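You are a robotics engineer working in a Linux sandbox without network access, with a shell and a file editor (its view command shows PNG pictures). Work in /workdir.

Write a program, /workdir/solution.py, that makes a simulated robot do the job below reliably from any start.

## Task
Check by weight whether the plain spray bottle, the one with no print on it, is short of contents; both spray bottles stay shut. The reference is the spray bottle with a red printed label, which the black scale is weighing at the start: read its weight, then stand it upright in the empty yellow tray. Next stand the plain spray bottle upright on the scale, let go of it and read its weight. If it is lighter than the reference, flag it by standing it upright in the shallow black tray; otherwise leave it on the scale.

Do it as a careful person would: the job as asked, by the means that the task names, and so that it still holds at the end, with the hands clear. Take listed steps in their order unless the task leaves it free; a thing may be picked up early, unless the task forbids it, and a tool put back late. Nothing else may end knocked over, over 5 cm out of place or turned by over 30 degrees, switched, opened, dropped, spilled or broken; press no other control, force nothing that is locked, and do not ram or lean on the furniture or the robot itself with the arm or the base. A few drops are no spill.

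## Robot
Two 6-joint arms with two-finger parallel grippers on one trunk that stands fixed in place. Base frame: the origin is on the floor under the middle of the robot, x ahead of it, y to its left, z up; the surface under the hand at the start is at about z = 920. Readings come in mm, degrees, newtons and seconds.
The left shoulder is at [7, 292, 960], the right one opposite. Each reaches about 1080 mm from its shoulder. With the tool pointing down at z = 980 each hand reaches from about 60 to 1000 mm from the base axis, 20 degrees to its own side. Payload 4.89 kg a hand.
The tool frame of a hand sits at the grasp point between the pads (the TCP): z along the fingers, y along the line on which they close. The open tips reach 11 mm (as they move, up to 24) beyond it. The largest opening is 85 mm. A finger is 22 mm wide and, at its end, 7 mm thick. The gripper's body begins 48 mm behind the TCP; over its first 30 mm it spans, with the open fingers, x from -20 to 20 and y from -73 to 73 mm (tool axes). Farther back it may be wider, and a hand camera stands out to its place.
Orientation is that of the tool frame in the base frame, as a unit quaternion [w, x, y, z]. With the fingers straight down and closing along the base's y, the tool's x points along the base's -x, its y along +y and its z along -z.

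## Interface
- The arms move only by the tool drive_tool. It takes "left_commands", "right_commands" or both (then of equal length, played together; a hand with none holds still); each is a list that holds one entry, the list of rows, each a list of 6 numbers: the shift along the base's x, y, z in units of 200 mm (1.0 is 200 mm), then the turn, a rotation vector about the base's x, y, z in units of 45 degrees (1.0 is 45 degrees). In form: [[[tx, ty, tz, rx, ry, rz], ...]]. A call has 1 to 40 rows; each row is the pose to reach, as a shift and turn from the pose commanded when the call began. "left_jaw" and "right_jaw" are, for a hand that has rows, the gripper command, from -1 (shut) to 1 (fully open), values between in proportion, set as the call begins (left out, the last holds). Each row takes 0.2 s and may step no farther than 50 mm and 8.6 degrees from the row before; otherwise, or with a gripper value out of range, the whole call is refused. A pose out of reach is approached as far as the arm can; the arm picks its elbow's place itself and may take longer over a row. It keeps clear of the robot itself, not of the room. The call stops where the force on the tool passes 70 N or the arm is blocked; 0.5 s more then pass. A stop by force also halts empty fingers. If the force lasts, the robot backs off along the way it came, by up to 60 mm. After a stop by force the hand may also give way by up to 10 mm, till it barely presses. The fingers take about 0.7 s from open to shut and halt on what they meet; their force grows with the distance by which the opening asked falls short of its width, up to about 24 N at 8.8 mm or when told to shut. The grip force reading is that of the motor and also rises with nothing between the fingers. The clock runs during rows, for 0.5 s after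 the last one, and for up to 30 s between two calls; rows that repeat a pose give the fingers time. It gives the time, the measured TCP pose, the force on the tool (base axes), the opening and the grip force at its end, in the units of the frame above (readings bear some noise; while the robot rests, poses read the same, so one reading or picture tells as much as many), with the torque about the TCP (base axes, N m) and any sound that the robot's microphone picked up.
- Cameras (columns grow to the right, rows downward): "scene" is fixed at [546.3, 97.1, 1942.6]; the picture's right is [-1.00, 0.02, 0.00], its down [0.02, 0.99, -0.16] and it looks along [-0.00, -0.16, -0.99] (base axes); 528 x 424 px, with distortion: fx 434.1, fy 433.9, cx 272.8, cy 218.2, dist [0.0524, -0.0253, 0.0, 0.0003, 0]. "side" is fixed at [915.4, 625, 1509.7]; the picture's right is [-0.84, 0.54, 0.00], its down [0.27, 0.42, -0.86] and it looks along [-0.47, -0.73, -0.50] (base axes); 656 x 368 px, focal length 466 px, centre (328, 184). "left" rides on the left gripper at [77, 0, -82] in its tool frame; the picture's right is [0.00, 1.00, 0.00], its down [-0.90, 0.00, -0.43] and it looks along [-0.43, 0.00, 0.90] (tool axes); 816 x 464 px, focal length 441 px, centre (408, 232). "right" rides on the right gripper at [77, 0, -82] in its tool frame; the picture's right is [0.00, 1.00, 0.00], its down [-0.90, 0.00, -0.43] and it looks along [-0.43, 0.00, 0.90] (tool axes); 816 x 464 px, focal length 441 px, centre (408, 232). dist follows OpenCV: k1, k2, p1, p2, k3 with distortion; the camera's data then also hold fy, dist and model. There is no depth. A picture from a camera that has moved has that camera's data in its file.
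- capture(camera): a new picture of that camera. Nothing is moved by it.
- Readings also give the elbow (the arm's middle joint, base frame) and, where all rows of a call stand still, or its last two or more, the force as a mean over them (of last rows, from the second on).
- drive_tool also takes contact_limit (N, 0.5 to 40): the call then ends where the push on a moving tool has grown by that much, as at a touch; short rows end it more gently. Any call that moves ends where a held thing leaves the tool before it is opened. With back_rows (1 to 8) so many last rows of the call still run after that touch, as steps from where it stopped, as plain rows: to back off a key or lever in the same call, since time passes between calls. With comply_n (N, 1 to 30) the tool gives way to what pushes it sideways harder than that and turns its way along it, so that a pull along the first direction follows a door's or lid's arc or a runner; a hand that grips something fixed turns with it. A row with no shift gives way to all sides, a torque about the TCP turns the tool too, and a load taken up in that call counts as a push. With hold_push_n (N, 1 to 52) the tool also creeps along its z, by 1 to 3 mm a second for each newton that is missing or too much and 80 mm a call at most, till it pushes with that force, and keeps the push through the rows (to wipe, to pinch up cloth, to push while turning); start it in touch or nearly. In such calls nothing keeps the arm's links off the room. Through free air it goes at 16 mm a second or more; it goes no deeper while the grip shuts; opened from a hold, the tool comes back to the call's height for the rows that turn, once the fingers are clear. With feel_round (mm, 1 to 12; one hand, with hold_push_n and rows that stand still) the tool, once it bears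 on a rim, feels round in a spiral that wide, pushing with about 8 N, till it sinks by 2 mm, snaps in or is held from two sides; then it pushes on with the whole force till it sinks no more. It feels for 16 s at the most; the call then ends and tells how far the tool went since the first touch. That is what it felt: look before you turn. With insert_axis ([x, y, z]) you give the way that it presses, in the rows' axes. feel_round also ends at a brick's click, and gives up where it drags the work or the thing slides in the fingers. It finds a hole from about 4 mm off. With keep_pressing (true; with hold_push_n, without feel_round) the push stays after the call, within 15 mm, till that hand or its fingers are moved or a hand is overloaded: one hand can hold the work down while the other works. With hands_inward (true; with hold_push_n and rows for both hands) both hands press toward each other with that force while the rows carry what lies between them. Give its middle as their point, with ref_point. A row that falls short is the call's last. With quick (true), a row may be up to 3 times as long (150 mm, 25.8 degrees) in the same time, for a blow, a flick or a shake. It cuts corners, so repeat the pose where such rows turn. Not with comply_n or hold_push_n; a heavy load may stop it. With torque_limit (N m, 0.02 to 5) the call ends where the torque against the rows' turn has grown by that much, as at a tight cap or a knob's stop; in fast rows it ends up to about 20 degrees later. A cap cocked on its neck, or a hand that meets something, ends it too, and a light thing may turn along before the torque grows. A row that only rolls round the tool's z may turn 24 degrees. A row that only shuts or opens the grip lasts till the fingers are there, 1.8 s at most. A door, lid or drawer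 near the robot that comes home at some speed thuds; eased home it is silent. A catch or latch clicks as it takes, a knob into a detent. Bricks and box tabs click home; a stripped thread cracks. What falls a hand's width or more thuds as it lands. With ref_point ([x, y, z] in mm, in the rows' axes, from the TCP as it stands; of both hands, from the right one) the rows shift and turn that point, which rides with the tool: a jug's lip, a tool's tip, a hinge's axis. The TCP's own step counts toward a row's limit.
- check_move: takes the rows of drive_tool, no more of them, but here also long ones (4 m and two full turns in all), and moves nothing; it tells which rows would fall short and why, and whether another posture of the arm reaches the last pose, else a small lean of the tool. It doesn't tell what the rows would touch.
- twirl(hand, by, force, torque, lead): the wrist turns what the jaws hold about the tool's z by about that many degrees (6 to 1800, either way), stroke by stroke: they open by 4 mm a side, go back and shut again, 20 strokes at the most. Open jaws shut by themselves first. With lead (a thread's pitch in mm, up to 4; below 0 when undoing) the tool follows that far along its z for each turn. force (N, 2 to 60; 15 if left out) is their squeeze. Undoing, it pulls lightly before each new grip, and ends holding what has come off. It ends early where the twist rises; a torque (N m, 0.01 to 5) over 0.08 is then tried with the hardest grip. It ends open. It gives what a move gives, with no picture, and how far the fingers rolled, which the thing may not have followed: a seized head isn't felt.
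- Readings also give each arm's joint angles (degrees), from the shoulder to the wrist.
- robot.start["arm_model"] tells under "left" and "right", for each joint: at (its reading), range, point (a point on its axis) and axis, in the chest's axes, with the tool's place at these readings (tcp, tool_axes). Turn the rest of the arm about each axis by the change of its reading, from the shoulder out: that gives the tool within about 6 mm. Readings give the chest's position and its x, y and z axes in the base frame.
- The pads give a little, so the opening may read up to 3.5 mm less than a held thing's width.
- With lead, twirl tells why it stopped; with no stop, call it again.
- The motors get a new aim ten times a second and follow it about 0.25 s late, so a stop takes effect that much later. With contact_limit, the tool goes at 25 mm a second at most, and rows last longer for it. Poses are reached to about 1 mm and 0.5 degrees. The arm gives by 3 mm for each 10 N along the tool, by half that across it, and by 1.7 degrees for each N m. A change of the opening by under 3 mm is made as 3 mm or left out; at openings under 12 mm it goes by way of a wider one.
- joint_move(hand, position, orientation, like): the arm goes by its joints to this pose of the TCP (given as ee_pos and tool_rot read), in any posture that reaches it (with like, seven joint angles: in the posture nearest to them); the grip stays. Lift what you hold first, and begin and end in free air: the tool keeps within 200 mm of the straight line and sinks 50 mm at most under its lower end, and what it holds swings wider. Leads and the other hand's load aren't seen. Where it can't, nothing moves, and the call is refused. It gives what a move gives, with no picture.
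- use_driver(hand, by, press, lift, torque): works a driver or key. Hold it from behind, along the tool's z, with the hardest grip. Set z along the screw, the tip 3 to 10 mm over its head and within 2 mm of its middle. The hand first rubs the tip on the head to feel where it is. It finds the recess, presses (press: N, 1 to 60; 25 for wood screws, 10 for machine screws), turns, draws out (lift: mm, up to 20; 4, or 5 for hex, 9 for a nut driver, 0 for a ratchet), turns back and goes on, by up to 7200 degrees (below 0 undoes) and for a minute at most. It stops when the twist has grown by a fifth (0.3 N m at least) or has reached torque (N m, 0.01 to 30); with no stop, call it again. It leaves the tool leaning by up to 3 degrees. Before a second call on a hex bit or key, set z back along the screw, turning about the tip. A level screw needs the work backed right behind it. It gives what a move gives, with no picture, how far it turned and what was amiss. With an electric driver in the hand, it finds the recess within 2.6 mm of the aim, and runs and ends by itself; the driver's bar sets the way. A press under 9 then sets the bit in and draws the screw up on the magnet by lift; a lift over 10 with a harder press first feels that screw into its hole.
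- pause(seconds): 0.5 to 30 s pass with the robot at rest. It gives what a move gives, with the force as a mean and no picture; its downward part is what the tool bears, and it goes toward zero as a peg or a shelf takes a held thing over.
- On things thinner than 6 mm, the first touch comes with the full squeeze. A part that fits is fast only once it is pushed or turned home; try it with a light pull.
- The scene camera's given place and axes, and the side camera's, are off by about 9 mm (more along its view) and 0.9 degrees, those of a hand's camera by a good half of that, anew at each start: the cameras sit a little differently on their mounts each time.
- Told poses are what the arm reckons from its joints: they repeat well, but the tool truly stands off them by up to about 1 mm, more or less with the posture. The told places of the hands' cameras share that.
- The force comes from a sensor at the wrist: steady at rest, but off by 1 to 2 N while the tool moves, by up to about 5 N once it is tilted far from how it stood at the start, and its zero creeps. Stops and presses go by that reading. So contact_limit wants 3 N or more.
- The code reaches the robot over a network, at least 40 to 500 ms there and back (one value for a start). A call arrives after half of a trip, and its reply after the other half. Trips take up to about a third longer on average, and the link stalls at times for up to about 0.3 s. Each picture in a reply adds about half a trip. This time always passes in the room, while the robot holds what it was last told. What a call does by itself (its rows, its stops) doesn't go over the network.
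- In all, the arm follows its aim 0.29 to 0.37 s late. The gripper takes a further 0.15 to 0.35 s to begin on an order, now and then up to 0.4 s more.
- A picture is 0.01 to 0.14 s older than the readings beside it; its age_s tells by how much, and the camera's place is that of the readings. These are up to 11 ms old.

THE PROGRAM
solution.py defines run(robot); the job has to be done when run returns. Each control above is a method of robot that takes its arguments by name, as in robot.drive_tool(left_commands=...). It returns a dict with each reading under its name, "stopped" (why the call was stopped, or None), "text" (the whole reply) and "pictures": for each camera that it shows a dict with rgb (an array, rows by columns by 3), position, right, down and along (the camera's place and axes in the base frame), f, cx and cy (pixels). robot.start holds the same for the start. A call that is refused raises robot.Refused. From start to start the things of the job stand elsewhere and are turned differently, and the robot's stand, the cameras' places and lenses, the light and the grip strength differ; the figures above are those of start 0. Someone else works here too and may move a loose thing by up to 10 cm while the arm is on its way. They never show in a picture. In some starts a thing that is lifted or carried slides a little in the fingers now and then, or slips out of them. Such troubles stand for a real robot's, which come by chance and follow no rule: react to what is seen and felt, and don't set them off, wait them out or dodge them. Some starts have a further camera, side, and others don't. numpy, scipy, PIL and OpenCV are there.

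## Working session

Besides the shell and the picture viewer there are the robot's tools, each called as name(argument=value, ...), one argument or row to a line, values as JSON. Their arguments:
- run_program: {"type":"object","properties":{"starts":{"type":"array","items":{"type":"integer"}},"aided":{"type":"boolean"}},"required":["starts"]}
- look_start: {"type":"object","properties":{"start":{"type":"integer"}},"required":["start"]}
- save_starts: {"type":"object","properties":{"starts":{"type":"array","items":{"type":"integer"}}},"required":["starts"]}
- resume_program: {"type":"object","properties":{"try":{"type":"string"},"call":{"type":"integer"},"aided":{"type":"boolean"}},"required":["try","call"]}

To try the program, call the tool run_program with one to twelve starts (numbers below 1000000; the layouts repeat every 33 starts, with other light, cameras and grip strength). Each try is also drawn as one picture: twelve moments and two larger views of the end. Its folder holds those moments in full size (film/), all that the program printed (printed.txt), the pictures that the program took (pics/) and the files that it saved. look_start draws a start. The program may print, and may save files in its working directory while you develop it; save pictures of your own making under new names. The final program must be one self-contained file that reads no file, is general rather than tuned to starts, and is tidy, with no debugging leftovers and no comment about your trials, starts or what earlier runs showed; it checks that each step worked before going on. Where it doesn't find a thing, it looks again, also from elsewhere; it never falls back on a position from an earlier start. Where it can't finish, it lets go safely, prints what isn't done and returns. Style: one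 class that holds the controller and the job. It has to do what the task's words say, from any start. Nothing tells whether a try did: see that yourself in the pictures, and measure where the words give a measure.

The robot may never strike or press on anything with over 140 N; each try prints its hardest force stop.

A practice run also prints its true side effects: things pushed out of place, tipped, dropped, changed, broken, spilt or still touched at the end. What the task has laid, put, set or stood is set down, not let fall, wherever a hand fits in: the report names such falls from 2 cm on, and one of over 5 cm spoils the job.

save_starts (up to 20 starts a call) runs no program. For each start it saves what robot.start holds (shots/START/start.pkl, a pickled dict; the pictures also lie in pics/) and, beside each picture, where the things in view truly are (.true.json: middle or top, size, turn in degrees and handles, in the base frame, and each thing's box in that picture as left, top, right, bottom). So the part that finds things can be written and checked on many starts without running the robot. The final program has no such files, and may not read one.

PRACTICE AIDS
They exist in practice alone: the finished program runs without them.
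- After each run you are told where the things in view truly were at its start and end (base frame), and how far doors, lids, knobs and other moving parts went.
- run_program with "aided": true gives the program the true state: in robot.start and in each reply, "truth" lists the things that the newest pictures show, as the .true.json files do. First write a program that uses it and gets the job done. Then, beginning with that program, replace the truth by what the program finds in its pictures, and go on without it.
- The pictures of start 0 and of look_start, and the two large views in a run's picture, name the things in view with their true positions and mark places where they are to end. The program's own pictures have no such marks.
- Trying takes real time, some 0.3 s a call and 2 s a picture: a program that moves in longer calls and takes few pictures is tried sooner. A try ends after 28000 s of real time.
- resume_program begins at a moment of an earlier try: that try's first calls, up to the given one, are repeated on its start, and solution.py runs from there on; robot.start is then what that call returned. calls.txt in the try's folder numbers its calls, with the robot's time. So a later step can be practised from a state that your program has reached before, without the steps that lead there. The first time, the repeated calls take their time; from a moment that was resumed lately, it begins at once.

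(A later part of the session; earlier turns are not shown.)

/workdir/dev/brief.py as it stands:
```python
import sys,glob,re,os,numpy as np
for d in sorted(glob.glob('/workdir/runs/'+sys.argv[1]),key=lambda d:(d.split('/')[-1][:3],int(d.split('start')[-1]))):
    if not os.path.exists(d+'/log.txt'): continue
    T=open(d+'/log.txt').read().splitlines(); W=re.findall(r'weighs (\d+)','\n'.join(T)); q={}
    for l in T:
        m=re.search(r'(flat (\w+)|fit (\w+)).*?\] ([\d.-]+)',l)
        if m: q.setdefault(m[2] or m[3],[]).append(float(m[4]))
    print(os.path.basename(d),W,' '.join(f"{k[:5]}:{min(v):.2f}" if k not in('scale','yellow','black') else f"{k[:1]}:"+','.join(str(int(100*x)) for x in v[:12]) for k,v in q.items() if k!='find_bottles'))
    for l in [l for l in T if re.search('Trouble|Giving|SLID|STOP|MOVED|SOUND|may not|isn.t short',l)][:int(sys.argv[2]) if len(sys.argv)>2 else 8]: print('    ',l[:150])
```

run_program(
  starts=[122,123,124,125,199,264,346,433,511,621],
)

```text
start 122: the program ran to its end; ended at 177 s after 128 calls; force stops 0; side effects: none; picture: runs/017_start122/film.png
truly, at the start (base frame, mm): labelled spray bottle middle [557.0, -176.0, 1049.0], turned -92.0 degrees; finished parts tray top [600.0, 302.0, 925.0], turned -179.0 degrees; plain spray bottle middle [783.0, 16.0, 1034.0], turned -98.0 degrees; draining tray top [532.0, 55.0, 925.0], turned -26.0 degrees; spray head middle [558.0, -152.0, 1083.0], turned -92.0 degrees; labelled spray bottle trigger middle [559.0, -128.0, 1184.0], turned to -0.0 degrees (shut 0.0, open 20.0); stained paper towel middle [557.0, 211.0, 923.0], its own corners [[427.0, 355.0, 923.0], [417.0, 81.0, 923.0], [686.0, 66.0, 923.0], [697.0, 345.0, 922.0]], 100%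 lying open; silicone mat middle [568.0, 253.0, 921.0], its own corners [[420.0, 493.0, 921.0], [404.0, 24.0, 921.0], [716.0, 13.0, 921.0], [732.0, 482.0, 921.0]], 100% lying open; finished parts tray middle [600.0, 302.0, 933.0], turned -179.0 degrees; bench scale tare button middle [454.0, -234.0, 941.0], slid to -0.0 (shut 0.0, open 2.0); bench scale middle [540.0, -180.0, 930.0], turned -90.0 degrees; draining tray middle [532.0, 55.0, 932.0], turned -26.0 degrees; plain spray bottle trigger middle [789.0, 60.0, 1169.0], turned to -0.0 degrees (shut 0.0, open 20.0); long paper towel middle [570.0, -231.0, 923.0], its own corners [[438.0, 6.0, 923.0], [419.0, -458.0, 923.0], [703.0, -468.0, 923.0], [722.0, -6.0, 923.0]], 100% lying open; spray head middle [786.0, 38.0, 1068.0], turned -98.0 degrees; silicone mat middle [566.0, -234.0, 921.0], its own corners [[421.0, 21.0, 921.0], [403.0, -477.0, 921.0], [711.0, -487.0, 921.0], [729.0, 9.0, 921.0]], 100% lying open
truly, at the end (base frame, mm): labelled spray bottle middle [603.0, 303.0, 1037.0], turned -32.0 degrees; finished parts tray top [600.0, 301.0, 925.0], turned -179.0 degrees; plain spray bottle middle [530.0, 55.0, 1037.0], turned -60.0 degrees; bench scale pan top [558.0, -180.0, 939.0], turned -90.0 degrees; draining tray top [533.0, 55.0, 925.0], turned -26.0 degrees; plain spray bottle trigger middle [508.0, 94.0, 1172.0], turned to -0.0 degrees (shut 0.0, open 20.0); spray head middle [519.0, 75.0, 1071.0], turned -60.0 degrees; labelled spray bottle trigger middle [566.0, 327.0, 1172.0], turned to -0.0 degrees (shut 0.0, open 20.0); spray head middle [584.0, 315.0, 1071.0], turned -32.0 degrees; draining tray middle [533.0, 55.0, 932.0], turned -26.0 degrees; stained paper towel middle [557.0, 211.0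, 923.0], its own corners [[427.0, 355.0, 923.0], [417.0, 81.0, 924.0], [686.0, 66.0, 923.0], [697.0, 345.0, 922.0]], 100% lying open
truly, parts that move: labelled spray bottle trigger turns from 0 (shut) to 20 (open) degrees: -0 at the start, -0 to -0 on the way, -0 at the end; bench scale tare button slides from 0 (shut) to 2 (open) mm: -0 at the start, -0 to -0 on the way, -0 at the end; plain spray bottle trigger turns from 0 (shut) to 20 (open) degrees: -0 at the start, -0 to -0 on the way, -0 at the end; wrapped printer print key slides from 0 (shut) to 2 (open) mm: -0 at the start, -0 to -0 on the way, -0 at the end; wrapped printer arm key slides from 0 (shut) to 2 (open) mm: -0 at the start, -0 to -0 on the way, -0 at the end; wrapped printer hood turns from 0 (shut) to 84 (open) degrees: -0 at the start, -0 to -0 on the way, -0 at the end; wrapped printer confirm key slides from 0 (shut) to 2 (open) mm: -0 at the start, -0 to -0 on the way, -0 at the end

start 123: the simulator could not run this start; take another

start 124: the program ran to its end; ended at 233 s after 124 calls; force stops 0; side effects: none; picture: runs/017_start124/film.png
truly, at the start (base frame, mm): labelled spray bottle middle [608.0, -177.0, 1049.0], turned -90.0 degrees; finished parts tray top [547.0, 301.0, 925.0], turned 64.0 degrees; plain spray bottle middle [833.0, 16.0, 1034.0], turned -98.0 degrees; draining tray top [569.0, 19.0, 925.0], turned -94.0 degrees; spray head middle [608.0, -154.0, 1083.0], turned -90.0 degrees; labelled spray bottle trigger middle [608.0, -130.0, 1184.0], turned to -0.0 degrees (shut 0.0, open 20.0); bench scale tare button middle [504.0, -235.0, 941.0], slid to -0.0 (shut 0.0, open 2.0); bench scale middle [590.0, -180.0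, 930.0], turned -90.0 degrees; finished parts tray middle [547.0, 301.0, 933.0], turned 64.0 degrees; stained paper towel middle [602.0, 210.0, 923.0], its own corners [[474.0, 357.0, 922.0], [460.0, 77.0, 923.0], [730.0, 63.0, 923.0], [744.0, 343.0, 923.0]], 100% lying open; silicone mat middle [618.0, 253.0, 921.0], its own corners [[470.0, 493.0, 921.0], [454.0, 23.0, 921.0], [766.0, 13.0, 921.0], [782.0, 482.0, 921.0]], 100% lying open; long paper towel middle [620.0, -232.0, 923.0], its own corners [[488.0, 6.0, 923.0], [468.0, -457.0, 923.0], [753.0, -468.0, 923.0], [772.0, -6.0, 923.0]], 100% lying open; silicone mat middle [616.0, -234.0, 921.0], its own corners [[471.0, 21.0, 921.0], [454.0, -477.0, 921.0], [761.0, -488.0, 921.0], [779.0, 10.0, 921.0]], 100% lying open; draining tray middle [569.0, 19.0, 932.0], turned -94.0 degrees; wrapped printer print key middle [773.0, -284.0, 993.0], slid to -0.0 (shut 0.0, open 2.0); wrapped printer arm key middle [776.0, -305.0, 993.0], slid to -0.0 (shut 0.0, open 2.0)
truly, at the end (base frame, mm): labelled spray bottle middle [547.0, 304.0, 1037.0], turned -30.0 degrees; finished parts tray top [548.0, 301.0, 925.0], turned 64.0 degrees; plain spray bottle middle [570.0, 17.0, 1037.0], turned -65.0 degrees; bench scale pan top [608.0, -180.0, 939.0], turned -90.0 degrees; draining tray top [570.0, 18.0, 925.0], turned -94.0 degrees; plain spray bottle trigger middle [550.0, 58.0, 1172.0], turned to -0.0 degrees (shut 0.0, open 20.0); spray head middle [560.0, 38.0, 1071.0], turned -65.0 degrees; labelled spray bottle trigger middle [509.0, 327.0, 1172.0], turned to -0.0 degrees (shut 0.0, open 20.0); spray head middle [528.0, 316.0, 1071.0], turned -30.0 degrees; draining tray middle [570.0, 18.0, 932.0], turned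 -94.0 degrees
truly, parts that move: labelled spray bottle trigger turns from 0 (shut) to 20 (open) degrees: -0 at the start, -0 to -0 on the way, -0 at the end; bench scale tare button slides from 0 (shut) to 2 (open) mm: -0 at the start, -0 to -0 on the way, -0 at the end; wrapped printer print key slides from 0 (shut) to 2 (open) mm: -0 at the start, -0 to -0 on the way, -0 at the end; wrapped printer arm key slides from 0 (shut) to 2 (open) mm: -0 at the start, -0 to -0 on the way, -0 at the end; wrapped printer confirm key slides from 0 (shut) to 2 (open) mm: -0 at the start, -0 to -0 on the way, -0 at the end; wrapped printer hood turns from 0 (shut) to 84 (open) degrees: -0 at the start, -0 to -0 on the way, -0 at the end; plain spray bottle trigger turns from 0 (shut) to 20 (open) degrees: -0 at the start, -0 to -0 on the way, -0 at the end

start 125: the program ran to its end; ended at 178 s after 128 calls; force stops 0; side effects: none; picture: runs/017_start125/film.png
truly, at the start (base frame, mm): labelled spray bottle middle [608.0, -227.0, 1049.0], turned -90.0 degrees; finished parts tray top [537.0, 213.0, 925.0], turned 0.0 degrees; plain spray bottle middle [833.0, -34.0, 1034.0], turned -98.0 degrees; draining tray top [570.0, -31.0, 925.0], turned -93.0 degrees; spray head middle [608.0, -204.0, 1083.0], turned -90.0 degrees; labelled spray bottle trigger middle [609.0, -180.0, 1184.0], turned to -0.0 degrees (shut 0.0, open 20.0); finished parts tray middle [537.0, 213.0, 933.0], turned 0.0 degrees; stained paper towel middle [602.0, 160.0, 923.0], its own corners [[475.0, 307.0, 923.0], [460.0, 27.0, 923.0], [729.0, 13.0, 923.0], [744.0, 293.0, 923.0]], 100% lying open; silicone mat middle [618.0, 203.0, 921.0], its own corners [[470.0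, 443.0, 921.0], [454.0, -26.0, 921.0], [766.0, -37.0, 921.0], [782.0, 432.0, 921.0]], 100% lying open; bench scale tare button middle [504.0, -284.0, 941.0], slid to -0.0 (shut 0.0, open 2.0); bench scale middle [590.0, -230.0, 930.0], turned -90.0 degrees; long paper towel middle [620.0, -281.0, 923.0], its own corners [[488.0, -44.0, 923.0], [468.0, -507.0, 923.0], [753.0, -518.0, 923.0], [773.0, -56.0, 923.0]], 100% lying open; silicone mat middle [616.0, -284.0, 921.0], its own corners [[471.0, -30.0, 921.0], [454.0, -527.0, 921.0], [761.0, -537.0, 921.0], [779.0, -41.0, 921.0]], 100% lying open; draining tray middle [570.0, -31.0, 932.0], turned -93.0 degrees; plain spray bottle trigger middle [839.0, 10.0, 1169.0], turned to -0.0 degrees (shut 0.0, open 20.0); wrapped printer print key middle [773.0, -334.0, 993.0], slid to -0.0 (shut 0.0, open 2.0)
truly, at the end (base frame, mm): labelled spray bottle middle [535.0, 207.0, 1037.0], turned -44.0 degrees; finished parts tray top [539.0, 212.0, 925.0], turned 0.0 degrees; plain spray bottle middle [570.0, -23.0, 1037.0], turned -67.0 degrees; bench scale pan top [608.0, -229.0, 939.0], turned -90.0 degrees; draining tray top [570.0, -33.0, 925.0], turned -92.0 degrees; plain spray bottle trigger middle [552.0, 18.0, 1172.0], turned to -0.0 degrees (shut 0.0, open 20.0); spray head middle [561.0, -2.0, 1071.0], turned -67.0 degrees; labelled spray bottle trigger middle [503.0, 238.0, 1172.0], turned to -0.0 degrees (shut 0.0, open 20.0); spray head middle [519.0, 222.0, 1071.0], turned -44.0 degrees
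truly, parts that move: labelled spray bottle trigger turns from 0 (shut) to 20 (open) degrees: -0 at the start, -0 to -0 on the way, -0 at the end; bench scale tare button slides from 0 (shut) to 2 (open) mm: -0 at the start, -0 to -0 on the way, -0 at the end; plain spray bottle trigger turns from 0 (shut) to 20 (open) degrees: -0 at the start, -0 to -0 on the way, -0 at the end; wrapped printer print key slides from 0 (shut) to 2 (open) mm: -0 at the start, -0 to -0 on the way, -0 at the end; wrapped printer arm key slides from 0 (shut) to 2 (open) mm: -0 at the start, -0 to -0 on the way, -0 at the end; wrapped printer confirm key slides from 0 (shut) to 2 (open) mm: -0 at the start, -0 to -0 on the way, -0 at the end; wrapped printer hood turns from 0 (shut) to 84 (open) degrees: -0 at the start, -0 to -0 on the way, -0 at the end

start 199: the program ran to its end; ended at 242 s after 131 calls; force stops 0; side effects: none; picture: runs/017_start199/film.png
truly, at the start (base frame, mm): labelled spray bottle middle [608.0, -176.0, 1049.0], turned -92.0 degrees; finished parts tray top [593.0, 291.0, 925.0], turned -127.0 degrees; plain spray bottle middle [833.0, 16.0, 1034.0], turned -98.0 degrees; bench scale pan top [608.0, -180.0, 939.0], turned -90.0 degrees; draining tray top [624.0, 44.0, 925.0], turned 171.0 degrees; spray head middle [608.0, -153.0, 1083.0], turned -92.0 degrees; labelled spray bottle trigger middle [609.0, -129.0, 1184.0], turned to -0.0 degrees (shut 0.0, open 20.0); bench scale tare button middle [504.0, -234.0, 941.0], slid to -0.0 (shut 0.0, open 2.0); bench scale middle [590.0, -180.0, 930.0], turned -90.0 degrees; stained paper towel middle [596.0, 207.0, 923.0], its own corners [[465.0, 349.0, 923.0], [459.0, 72.0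, 923.0], [728.0, 64.0, 923.0], [734.0, 341.0, 923.0]], 100% lying open; draining tray middle [624.0, 44.0, 932.0], turned 171.0 degrees; finished parts tray middle [593.0, 291.0, 933.0], turned -127.0 degrees; silicone mat middle [616.0, -234.0, 921.0], its own corners [[471.0, 21.0, 921.0], [454.0, -477.0, 921.0], [761.0, -487.0, 921.0], [779.0, 10.0, 921.0]], 100% lying open; long paper towel middle [620.0, -231.0, 923.0], its own corners [[488.0, 7.0, 923.0], [468.0, -457.0, 923.0], [753.0, -468.0, 923.0], [773.0, -6.0, 923.0]], 100% lying open; silicone mat middle [618.0, 253.0, 921.0], its own corners [[470.0, 493.0, 921.0], [454.0, 24.0, 921.0], [766.0, 13.0, 921.0], [782.0, 482.0, 921.0]], 100% lying open; plain spray bottle trigger middle [839.0, 60.0, 1169.0], turned to -0.0 degrees (shut 0.0, open 20.0)
truly, at the end (base frame, mm): labelled spray bottle middle [591.0, 288.0, 1037.0], turned -36.0 degrees; finished parts tray top [594.0, 291.0, 925.0], turned -127.0 degrees; plain spray bottle middle [619.0, 41.0, 1037.0], turned -68.0 degrees; bench scale pan top [608.0, -179.0, 939.0], turned -90.0 degrees; draining tray top [624.0, 44.0, 925.0], turned 171.0 degrees; plain spray bottle trigger middle [602.0, 82.0, 1172.0], turned to -0.0 degrees (shut 0.0, open 20.0); spray head middle [611.0, 62.0, 1071.0], turned -68.0 degrees; labelled spray bottle trigger middle [555.0, 314.0, 1172.0], turned to -0.0 degrees (shut 0.0, open 20.0); spray head middle [573.0, 301.0, 1071.0], turned -36.0 degrees
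truly, parts that move: labelled spray bottle trigger turns from 0 (shut) to 20 (open) degrees: -0 at the start, -0 to -0 on the way, -0 at the end; bench scale tare button slides from 0 (shut) to 2 (open) mm: -0 at the start, -0 to -0 on the way, -0 at the end; plain spray bottle trigger turns from 0 (shut) to 20 (open) degrees: -0 at the start, -0 to -0 on the way, -0 at the end; wrapped printer print key slides from 0 (shut) to 2 (open) mm: -0 at the start, -0 to -0 on the way, -0 at the end; wrapped printer hood turns from 0 (shut) to 84 (open) degrees: -0 at the start, -0 to -0 on the way, -0 at the end; wrapped printer arm key slides from 0 (shut) to 2 (open) mm: -0 at the start, -0 to -0 on the way, -0 at the end; wrapped printer confirm key slides from 0 (shut) to 2 (open) mm: -0 at the start, -0 to -0 on the way, -0 at the end

start 264: the program ran to its end; ended at 174 s after 130 calls; force stops 0; side effects: none; picture: runs/017_start264/film.png
truly, at the start (base frame, mm): labelled spray bottle middle [557.0, -275.0, 1049.0], turned -92.0 degrees; finished parts tray top [532.0, 198.0, 925.0], turned 64.0 degrees; plain spray bottle middle [783.0, -84.0, 1034.0], turned -98.0 degrees; bench scale pan top [558.0, -280.0, 939.0], turned -90.0 degrees; draining tray top [553.0, -72.0, 925.0], turned -96.0 degrees; spray head middle [557.0, -252.0, 1083.0], turned -92.0 degrees; labelled spray bottle trigger middle [558.0, -228.0, 1184.0], turned to -0.0 degrees (shut 0.0, open 20.0); bench scale tare button middle [454.0, -334.0, 941.0], slid to -0.0 (shut 0.0, open 2.0); bench scale middle [540.0, -280.0, 930.0], turned -90.0 degrees; long paper towel middle [570.0, -331.0, 923.0], its own corners [[438.0, -94.0, 923.0], [418.0, -557.0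, 923.0], [703.0, -568.0, 923.0], [722.0, -106.0, 923.0]], 100% lying open; silicone mat middle [566.0, -334.0, 921.0], its own corners [[421.0, -79.0, 921.0], [403.0, -577.0, 921.0], [711.0, -587.0, 921.0], [728.0, -91.0, 921.0]], 100% lying open; wrapped printer print key middle [723.0, -384.0, 993.0], slid to -0.0 (shut 0.0, open 2.0); wrapped printer arm key middle [726.0, -405.0, 993.0], slid to -0.0 (shut 0.0, open 2.0); wrapped printer confirm key middle [728.0, -425.0, 993.0], slid to -0.0 (shut 0.0, open 2.0); wrapped printer hood middle [841.0, -302.0, 1316.0], turned to -0.0 degrees (shut 0.0, open 84.0); stained paper towel middle [550.0, 113.0, 923.0], its own corners [[421.0, 258.0, 923.0], [410.0, -21.0, 923.0], [679.0, -31.0, 923.0], [688.0, 249.0, 923.0]], 100% lying open
truly, at the end (base frame, mm): labelled spray bottle middle [528.0, 192.0, 1037.0], turned -47.0 degrees; finished parts tray top [533.0, 198.0, 925.0], turned 64.0 degrees; plain spray bottle middle [546.0, -75.0, 1037.0], turned -73.0 degrees; bench scale pan top [558.0, -279.0, 939.0], turned -90.0 degrees; draining tray top [554.0, -71.0, 925.0], turned -96.0 degrees; plain spray bottle trigger middle [533.0, -32.0, 1172.0], turned to -0.0 degrees (shut 0.0, open 20.0); spray head middle [539.0, -54.0, 1071.0], turned -73.0 degrees; labelled spray bottle trigger middle [498.0, 224.0, 1172.0], turned to -0.0 degrees (shut 0.0, open 20.0); spray head middle [513.0, 208.0, 1071.0], turned -47.0 degrees
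truly, parts that move: labelled spray bottle trigger turns from 0 (shut) to 20 (open) degrees: -0 at the start, -0 to -0 on the way, -0 at the end; bench scale tare button slides from 0 (shut) to 2 (open) mm: -0 at the start, -0 to -0 on the way, -0 at the end; wrapped printer print key slides from 0 (shut) to 2 (open) mm: -0 at the start, -0 to -0 on the way, -0 at the end; wrapped printer arm key slides from 0 (shut) to 2 (open) mm: -0 at the start, -0 to -0 on the way, -0 at the end; wrapped printer confirm key slides from 0 (shut) to 2 (open) mm: -0 at the start, -0 to -0 on the way, -0 at the end; wrapped printer hood turns from 0 (shut) to 84 (open) degrees: -0 at the start, -0 to -0 on the way, -0 at the end; plain spray bottle trigger turns from 0 (shut) to 20 (open) degrees: -0 at the start, -0 to -0 on the way, -0 at the end

start 346: the program ran to its end; ended at 196 s after 134 calls; force stops 0; side effects: none; picture: runs/017_start346/film.png
truly, at the start (base frame, mm): labelled spray bottle middle [608.0, -228.0, 1049.0], turned -90.0 degrees; finished parts tray top [632.0, 294.0, 925.0], turned -160.0 degrees; plain spray bottle middle [833.0, -34.0, 1034.0], turned -98.0 degrees; draining tray top [641.0, -42.0, 925.0], turned 13.0 degrees; spray head middle [608.0, -205.0, 1083.0], turned -90.0 degrees; labelled spray bottle trigger middle [608.0, -181.0, 1184.0], turned to -0.0 degrees (shut 0.0, open 20.0); finished parts tray middle [632.0, 294.0, 933.0], turned -160.0 degrees; silicone mat middle [618.0, 203.0, 921.0], its own corners [[470.0, 443.0, 921.0], [454.0, -27.0, 921.0], [766.0, -37.0, 921.0], [781.0, 432.0, 921.0]], 100% lying open; stained paper towel middle [602.0, 160.0, 923.0], its own corners [[475.0, 307.0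, 923.0], [460.0, 27.0, 923.0], [729.0, 13.0, 923.0], [744.0, 292.0, 922.0]], 100% lying open; bench scale tare button middle [504.0, -284.0, 941.0], slid to -0.0 (shut 0.0, open 2.0); bench scale middle [590.0, -230.0, 930.0], turned -90.0 degrees; long paper towel middle [620.0, -281.0, 923.0], its own corners [[488.0, -43.0, 923.0], [468.0, -507.0, 923.0], [752.0, -518.0, 923.0], [773.0, -56.0, 923.0]], 100% lying open; silicone mat middle [616.0, -284.0, 921.0], its own corners [[471.0, -29.0, 921.0], [453.0, -527.0, 921.0], [761.0, -537.0, 921.0], [779.0, -40.0, 921.0]], 100% lying open; hex key middle [550.0, 510.0, 922.0], turned -10.0 degrees; wrapped printer print key middle [773.0, -334.0, 993.0], slid to -0.0 (shut 0.0, open 2.0); wrapped printer arm key middle [776.0, -355.0, 993.0], slid to -0.0 (shut 0.0, open 2.0)
truly, at the end (base frame, mm): labelled spray bottle middle [629.0, 304.0, 1036.0], turned -32.0 degrees; finished parts tray top [633.0, 292.0, 925.0], turned -160.0 degrees; plain spray bottle middle [638.0, -43.0, 1037.0], turned -75.0 degrees; bench scale pan top [608.0, -230.0, 939.0], turned -90.0 degrees; draining tray top [641.0, -42.0, 925.0], turned 13.0 degrees; plain spray bottle trigger middle [626.0, 0.0, 1172.0], turned to -0.0 degrees (shut 0.0, open 20.0); spray head middle [632.0, -22.0, 1071.0], turned -75.0 degrees; labelled spray bottle trigger middle [590.0, 328.0, 1172.0], turned to -0.0 degrees (shut 0.0, open 20.0); spray head middle [609.0, 316.0, 1071.0], turned -32.0 degrees; stained paper towel middle [602.0, 160.0, 923.0], its own corners [[475.0, 307.0, 924.0], [460.0, 27.0, 923.0], [729.0, 13.0, 923.0], [744.0, 292.0, 922.0]], 100% lying open
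truly, parts that move: labelled spray bottle trigger turns from 0 (shut) to 20 (open) degrees: -0 at the start, -0 to -0 on the way, -0 at the end; bench scale tare button slides from 0 (shut) to 2 (open) mm: -0 at the start, -0 to -0 on the way, -0 at the end; wrapped printer print key slides from 0 (shut) to 2 (open) mm: -0 at the start, -0 to -0 on the way, -0 at the end; wrapped printer arm key slides from 0 (shut) to 2 (open) mm: -0 at the start, -0 to -0 on the way, -0 at the end; wrapped printer confirm key slides from 0 (shut) to 2 (open) mm: -0 at the start, -0 to -0 on the way, -0 at the end; wrapped printer hood turns from 0 (shut) to 84 (open) degrees: -0 at the start, -0 to -0 on the way, -0 at the end; plain spray bottle trigger turns from 0 (shut) to 20 (open) degrees: -0 at the start, -0 to -0 on the way, -0 at the end

start 433: the program ran to its end; ended at 183 s after 132 calls; force stops 0; side effects: none; picture: runs/017_start433/film.png
truly, at the start (base frame, mm): labelled spray bottle middle [558.0, -126.0, 1049.0], turned -92.0 degrees; finished parts tray top [521.0, 335.0, 925.0], turned -102.0 degrees; plain spray bottle middle [783.0, 66.0, 1034.0], turned -98.0 degrees; bench scale pan top [558.0, -130.0, 939.0], turned -90.0 degrees; draining tray top [505.0, 123.0, 925.0], turned 87.0 degrees; spray head middle [558.0, -102.0, 1083.0], turned -92.0 degrees; labelled spray bottle trigger middle [559.0, -78.0, 1184.0], turned to -0.0 degrees (shut 0.0, open 20.0); bench scale tare button middle [454.0, -185.0, 941.0], slid to -0.0 (shut 0.0, open 2.0); bench scale middle [540.0, -130.0, 930.0], turned -90.0 degrees; draining tray middle [505.0, 123.0, 932.0], turned 87.0 degrees; stained paper towel middle [554.0,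 262.0, 923.0], its own corners [[423.0, 404.0, 923.0], [412.0, 138.0, 923.0], [681.0, 116.0, 923.0], [692.0, 396.0, 923.0]], 100% lying open; finished parts tray middle [521.0, 335.0, 933.0], turned -102.0 degrees; plain spray bottle trigger middle [789.0, 110.0, 1169.0], turned to -0.0 degrees (shut 0.0, open 20.0); spray head middle [786.0, 88.0, 1068.0], turned -98.0 degrees; silicone mat middle [568.0, 303.0, 921.0], its own corners [[420.0, 543.0, 921.0], [404.0, 74.0, 921.0], [716.0, 63.0, 921.0], [732.0, 532.0, 921.0]], 100% lying open; long paper towel middle [570.0, -181.0, 923.0], its own corners [[438.0, 56.0, 922.0], [418.0, -407.0, 923.0], [703.0, -418.0, 923.0], [722.0, 44.0, 923.0]], 100% lying open
truly, at the end (base frame, mm): labelled spray bottle middle [521.0, 333.0, 1037.0], turned -25.0 degrees; finished parts tray top [521.0, 335.0, 925.0], turned -102.0 degrees; plain spray bottle middle [505.0, 117.0, 1037.0], turned -55.0 degrees; bench scale pan top [558.0, -130.0, 939.0], turned -90.0 degrees; draining tray top [505.0, 124.0, 925.0], turned 87.0 degrees; plain spray bottle trigger middle [480.0, 154.0, 1172.0], turned to -0.0 degrees (shut 0.0, open 20.0); spray head middle [493.0, 136.0, 1071.0], turned -55.0 degrees; labelled spray bottle trigger middle [481.0, 352.0, 1172.0], turned to -0.0 degrees (shut 0.0, open 20.0); spray head middle [501.0, 342.0, 1071.0], turned -25.0 degrees; draining tray middle [505.0, 124.0, 932.0], turned 87.0 degrees
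truly, parts that move: labelled spray bottle trigger turns from 0 (shut) to 20 (open) degrees: -0 at the start, -0 to -0 on the way, -0 at the end; bench scale tare button slides from 0 (shut) to 2 (open) mm: -0 at the start, -0 to -0 on the way, -0 at the end; plain spray bottle trigger turns from 0 (shut) to 20 (open) degrees: -0 at the start, -0 to -0 on the way, -0 at the end; wrapped printer hood turns from 0 (shut) to 84 (open) degrees: -0 at the start, -0 to -0 on the way, -0 at the end; wrapped printer print key slides from 0 (shut) to 2 (open) mm: -0 at the start, -0 to -0 on the way, -0 at the end; wrapped printer arm key slides from 0 (shut) to 2 (open) mm: -0 at the start, -0 to -0 on the way, -0 at the end; wrapped printer confirm key slides from 0 (shut) to 2 (open) mm: -0 at the start, -0 to -0 on the way, -0 at the end

start 511: the program ran to its end; ended at 211 s after 128 calls; force stops 0; side effects: none; picture: runs/017_start511/film.png
truly, at the start (base frame, mm): labelled spray bottle middle [608.0, -228.0, 1049.0], turned -90.0 degrees; finished parts tray top [632.0, 294.0, 925.0], turned -160.0 degrees; plain spray bottle middle [833.0, -34.0, 1034.0], turned -98.0 degrees; bench scale pan top [608.0, -230.0, 939.0], turned -90.0 degrees; draining tray top [641.0, -42.0, 925.0], turned 13.0 degrees; spray head middle [608.0, -205.0, 1083.0], turned -90.0 degrees; labelled spray bottle trigger middle [608.0, -181.0, 1184.0], turned to -0.0 degrees (shut 0.0, open 20.0); bench scale tare button middle [504.0, -284.0, 941.0], slid to -0.0 (shut 0.0, open 2.0); bench scale middle [590.0, -230.0, 930.0], turned -90.0 degrees; silicone mat middle [616.0, -284.0, 921.0], its own corners [[471.0, -29.0, 921.0], [453.0, -527.0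, 921.0], [761.0, -537.0, 921.0], [779.0, -40.0, 921.0]], 100% lying open; long paper towel middle [620.0, -281.0, 923.0], its own corners [[488.0, -43.0, 923.0], [468.0, -507.0, 923.0], [752.0, -518.0, 923.0], [773.0, -56.0, 923.0]], 100% lying open; stained paper towel middle [602.0, 160.0, 923.0], its own corners [[475.0, 307.0, 923.0], [460.0, 27.0, 923.0], [729.0, 13.0, 923.0], [744.0, 292.0, 922.0]], 100% lying open; silicone mat middle [618.0, 203.0, 921.0], its own corners [[470.0, 443.0, 921.0], [454.0, -27.0, 921.0], [766.0, -37.0, 921.0], [781.0, 432.0, 921.0]], 100% lying open
truly, at the end (base frame, mm): labelled spray bottle middle [637.0, 290.0, 1037.0], turned -39.0 degrees; finished parts tray top [632.0, 293.0, 925.0], turned -160.0 degrees; plain spray bottle middle [644.0, -46.0, 1037.0], turned -77.0 degrees; bench scale pan top [608.0, -230.0, 939.0], turned -90.0 degrees; draining tray top [641.0, -42.0, 925.0], turned 13.0 degrees; plain spray bottle trigger middle [634.0, -2.0, 1172.0], turned to -0.0 degrees (shut 0.0, open 20.0); spray head middle [639.0, -24.0, 1071.0], turned -77.0 degrees; spray head middle [619.0, 305.0, 1071.0], turned -39.0 degrees; labelled spray bottle trigger middle [602.0, 319.0, 1172.0], turned to -0.0 degrees (shut 0.0, open 20.0); stained paper towel middle [602.0, 160.0, 923.0], its own corners [[475.0, 307.0, 923.0], [460.0, 27.0, 923.0], [729.0, 13.0, 923.0], [744.0, 292.0, 922.0]], 100% lying open; silicone mat middle [618.0, 203.0, 921.0], its own corners [[470.0, 443.0, 921.0], [454.0, -27.0, 921.0], [766.0, -37.0, 921.0], [781.0, 432.0, 921.0]], 100% lying open
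truly, parts that move: labelled spray bottle trigger turns from 0 (shut) to 20 (open) degrees: -0 at the start, -0 to -0 on the way, -0 at the end; bench scale tare button slides from 0 (shut) to 2 (open) mm: -0 at the start, -0 to -0 on the way, -0 at the end; plain spray bottle trigger turns from 0 (shut) to 20 (open) degrees: -0 at the start, -0 to -0 on the way, -0 at the end; wrapped printer hood turns from 0 (shut) to 84 (open) degrees: -0 at the start, -0 to -0 on the way, -0 at the end; wrapped printer print key slides from 0 (shut) to 2 (open) mm: -0 at the start, -0 to -0 on the way, -0 at the end; wrapped printer arm key slides from 0 (shut) to 2 (open) mm: -0 at the start, -0 to -0 on the way, -0 at the end; wrapped printer confirm key slides from 0 (shut) to 2 (open) mm: -0 at the start, -0 to -0 on the way, -0 at the end

start 621: the program ran to its end; ended at 176 s after 129 calls; force stops 0; side effects: none; picture: runs/017_start621/film.png
truly, at the start (base frame, mm): labelled spray bottle middle [458.0, -176.0, 1049.0], turned -90.0 degrees; finished parts tray top [464.0, 241.0, 925.0], turned -152.0 degrees; plain spray bottle middle [683.0, 16.0, 1034.0], turned -98.0 degrees; draining tray top [398.0, 27.0, 925.0], turned -92.0 degrees; spray head middle [458.0, -153.0, 1083.0], turned -90.0 degrees; labelled spray bottle trigger middle [458.0, -129.0, 1184.0], turned to -0.0 degrees (shut 0.0, open 20.0); wrapped printer hood middle [741.0, -202.0, 1316.0], turned to -0.0 degrees (shut 0.0, open 84.0); wrapped printer print key middle [623.0, -284.0, 993.0], slid to -0.0 (shut 0.0, open 2.0); wrapped printer arm key middle [626.0, -304.0, 993.0], slid to -0.0 (shut 0.0, open 2.0); wrapped printer confirm key middle [628.0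, -325.0, 993.0], slid to -0.0 (shut 0.0, open 2.0); plain spray bottle trigger middle [689.0, 60.0, 1169.0], turned to -0.0 degrees (shut 0.0, open 20.0); spray head middle [686.0, 38.0, 1068.0], turned -98.0 degrees; finished parts tray middle [464.0, 241.0, 933.0], turned -152.0 degrees; long paper towel middle [470.0, -231.0, 923.0], its own corners [[338.0, 7.0, 922.0], [318.0, -456.0, 923.0], [603.0, -467.0, 923.0], [623.0, -6.0, 923.0]], 100% lying open; silicone mat middle [466.0, -233.0, 921.0], its own corners [[321.0, 21.0, 921.0], [304.0, -477.0, 921.0], [611.0, -487.0, 921.0], [629.0, 10.0, 921.0]], 100% lying open; silicone mat middle [468.0, 253.0, 921.0], its own corners [[320.0, 493.0, 921.0], [304.0, 24.0, 921.0], [616.0, 13.0, 921.0], [632.0, 482.0, 921.0]], 100% lying open
truly, at the end (base frame, mm): labelled spray bottle middle [466.0, 238.0, 1037.0], turned -37.0 degrees; finished parts tray top [465.0, 241.0, 925.0], turned -152.0 degrees; plain spray bottle middle [399.0, 24.0, 1037.0], turned -55.0 degrees; bench scale pan top [458.0, -179.0, 939.0], turned -90.0 degrees; draining tray top [398.0, 27.0, 925.0], turned -92.0 degrees; plain spray bottle trigger middle [374.0, 61.0, 1172.0], turned to -0.0 degrees (shut 0.0, open 20.0); spray head middle [387.0, 43.0, 1071.0], turned -55.0 degrees; spray head middle [448.0, 251.0, 1071.0], turned -37.0 degrees; labelled spray bottle trigger middle [430.0, 265.0, 1172.0], turned to -0.0 degrees (shut 0.0, open 20.0); draining tray middle [398.0, 27.0, 932.0], turned -92.0 degrees
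truly, parts that move: labelled spray bottle trigger turns from 0 (shut) to 20 (open) degrees: -0 at the start, -0 to -0 on the way, -0 at the end; wrapped printer hood turns from 0 (shut) to 84 (open) degrees: -0 at the start, -0 to -0 on the way, -0 at the end; wrapped printer print key slides from 0 (shut) to 2 (open) mm: -0 at the start, -0 to -0 on the way, -0 at the end; wrapped printer arm key slides from 0 (shut) to 2 (open) mm: -0 at the start, -0 to -0 on the way, -0 at the end; wrapped printer confirm key slides from 0 (shut) to 2 (open) mm: -0 at the start, -0 to -0 on the way, -0 at the end; plain spray bottle trigger turns from 0 (shut) to 20 (open) degrees: -0 at the start, -0 to -0 on the way, -0 at the end; bench scale tare button slides from 0 (shut) to 2 (open) mm: -0 at the start, -0 to -0 on the way, -0 at the end
```

```bash
cd /workdir/dev && python brief.py '017*' 4 | head -150
```

```text
017_start122 ['628', '356'] s:78,86,86,87,83,93,80,80,84 y:90,96,98,90 b:93,85,91 appro:0.87 check:0.92 withd:0.88
017_start124 ['652', '380'] s:86,86,86,93,73,94,85,85,91 y:77,98,94,94 b:97,84,92 appro:0.86 check:0.89 withd:0.88
017_start125 ['652', '379'] s:84,82,82,91,72,94,82,82,89 y:93,96,90,91 b:93,74,95 appro:0.86 check:0.89 withd:0.88
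     105 147.3 SLID 13.8 tcp z 1192.9
     107 149.7 SLID 14.59 tcp z 1193.5
     112 157.4 SLID 15.19 tcp z 1159.8
017_start199 ['636', '238'] s:79,91,91,90,84,90,85,85,90 y:93,98,92,93 b:95,95,92 appro:0.85 check:0.89 withd:0.86
      65 118.3 SLID 14.87 tcp z 1192.5
      68 124.4 SLID 14.08 tcp z 1193.0
      73 135.1 SLID 15.53 tcp z 1171.0
017_start264 ['646', '374'] s:79,85,85,84,82,92,81,81,87 y:93,97,93,93 b:97,89,92 appro:0.86 check:0.87 withd:0.88
017_start346 ['511', '238'] s:80,87,87,90,71,84,84,84,89 y:93,92,93,95 b:95,75,92 appro:0.84 check:0.88 withd:0.87
      33  48.6 SLID 13.46 tcp z 1193.3
      35  53.7 SLID 13.56 tcp z 1192.3
      40  60.6 SLID 12.68 tcp z 1159.4
      68  97.6 SLID 12.52 tcp z 1192.2
017_start433 ['622', '349'] s:80,84,85,93,84,95,87,86,91 y:64,97,97,95,90 b:91,98,92 appro:0.84 check:0.89 withd:0.85
017_start511 ['511', '238'] s:77,83,83,87,74,86,88,87,86 y:88,95,93,92 b:91,73,91 appro:0.82 check:0.89 withd:0.85
017_start621 ['646', '238'] s:75,93,92,92,81,94,88,88,92 y:96,90,94,88 b:94,85,88 appro:0.84 check:0.88 withd:0.86
      63  87.3 SLID 13.39 tcp z 1193.1
      66  91.9 SLID 12.43 tcp z 1192.6
      71 100.1 SLID 12.89 tcp z 1173.1
```

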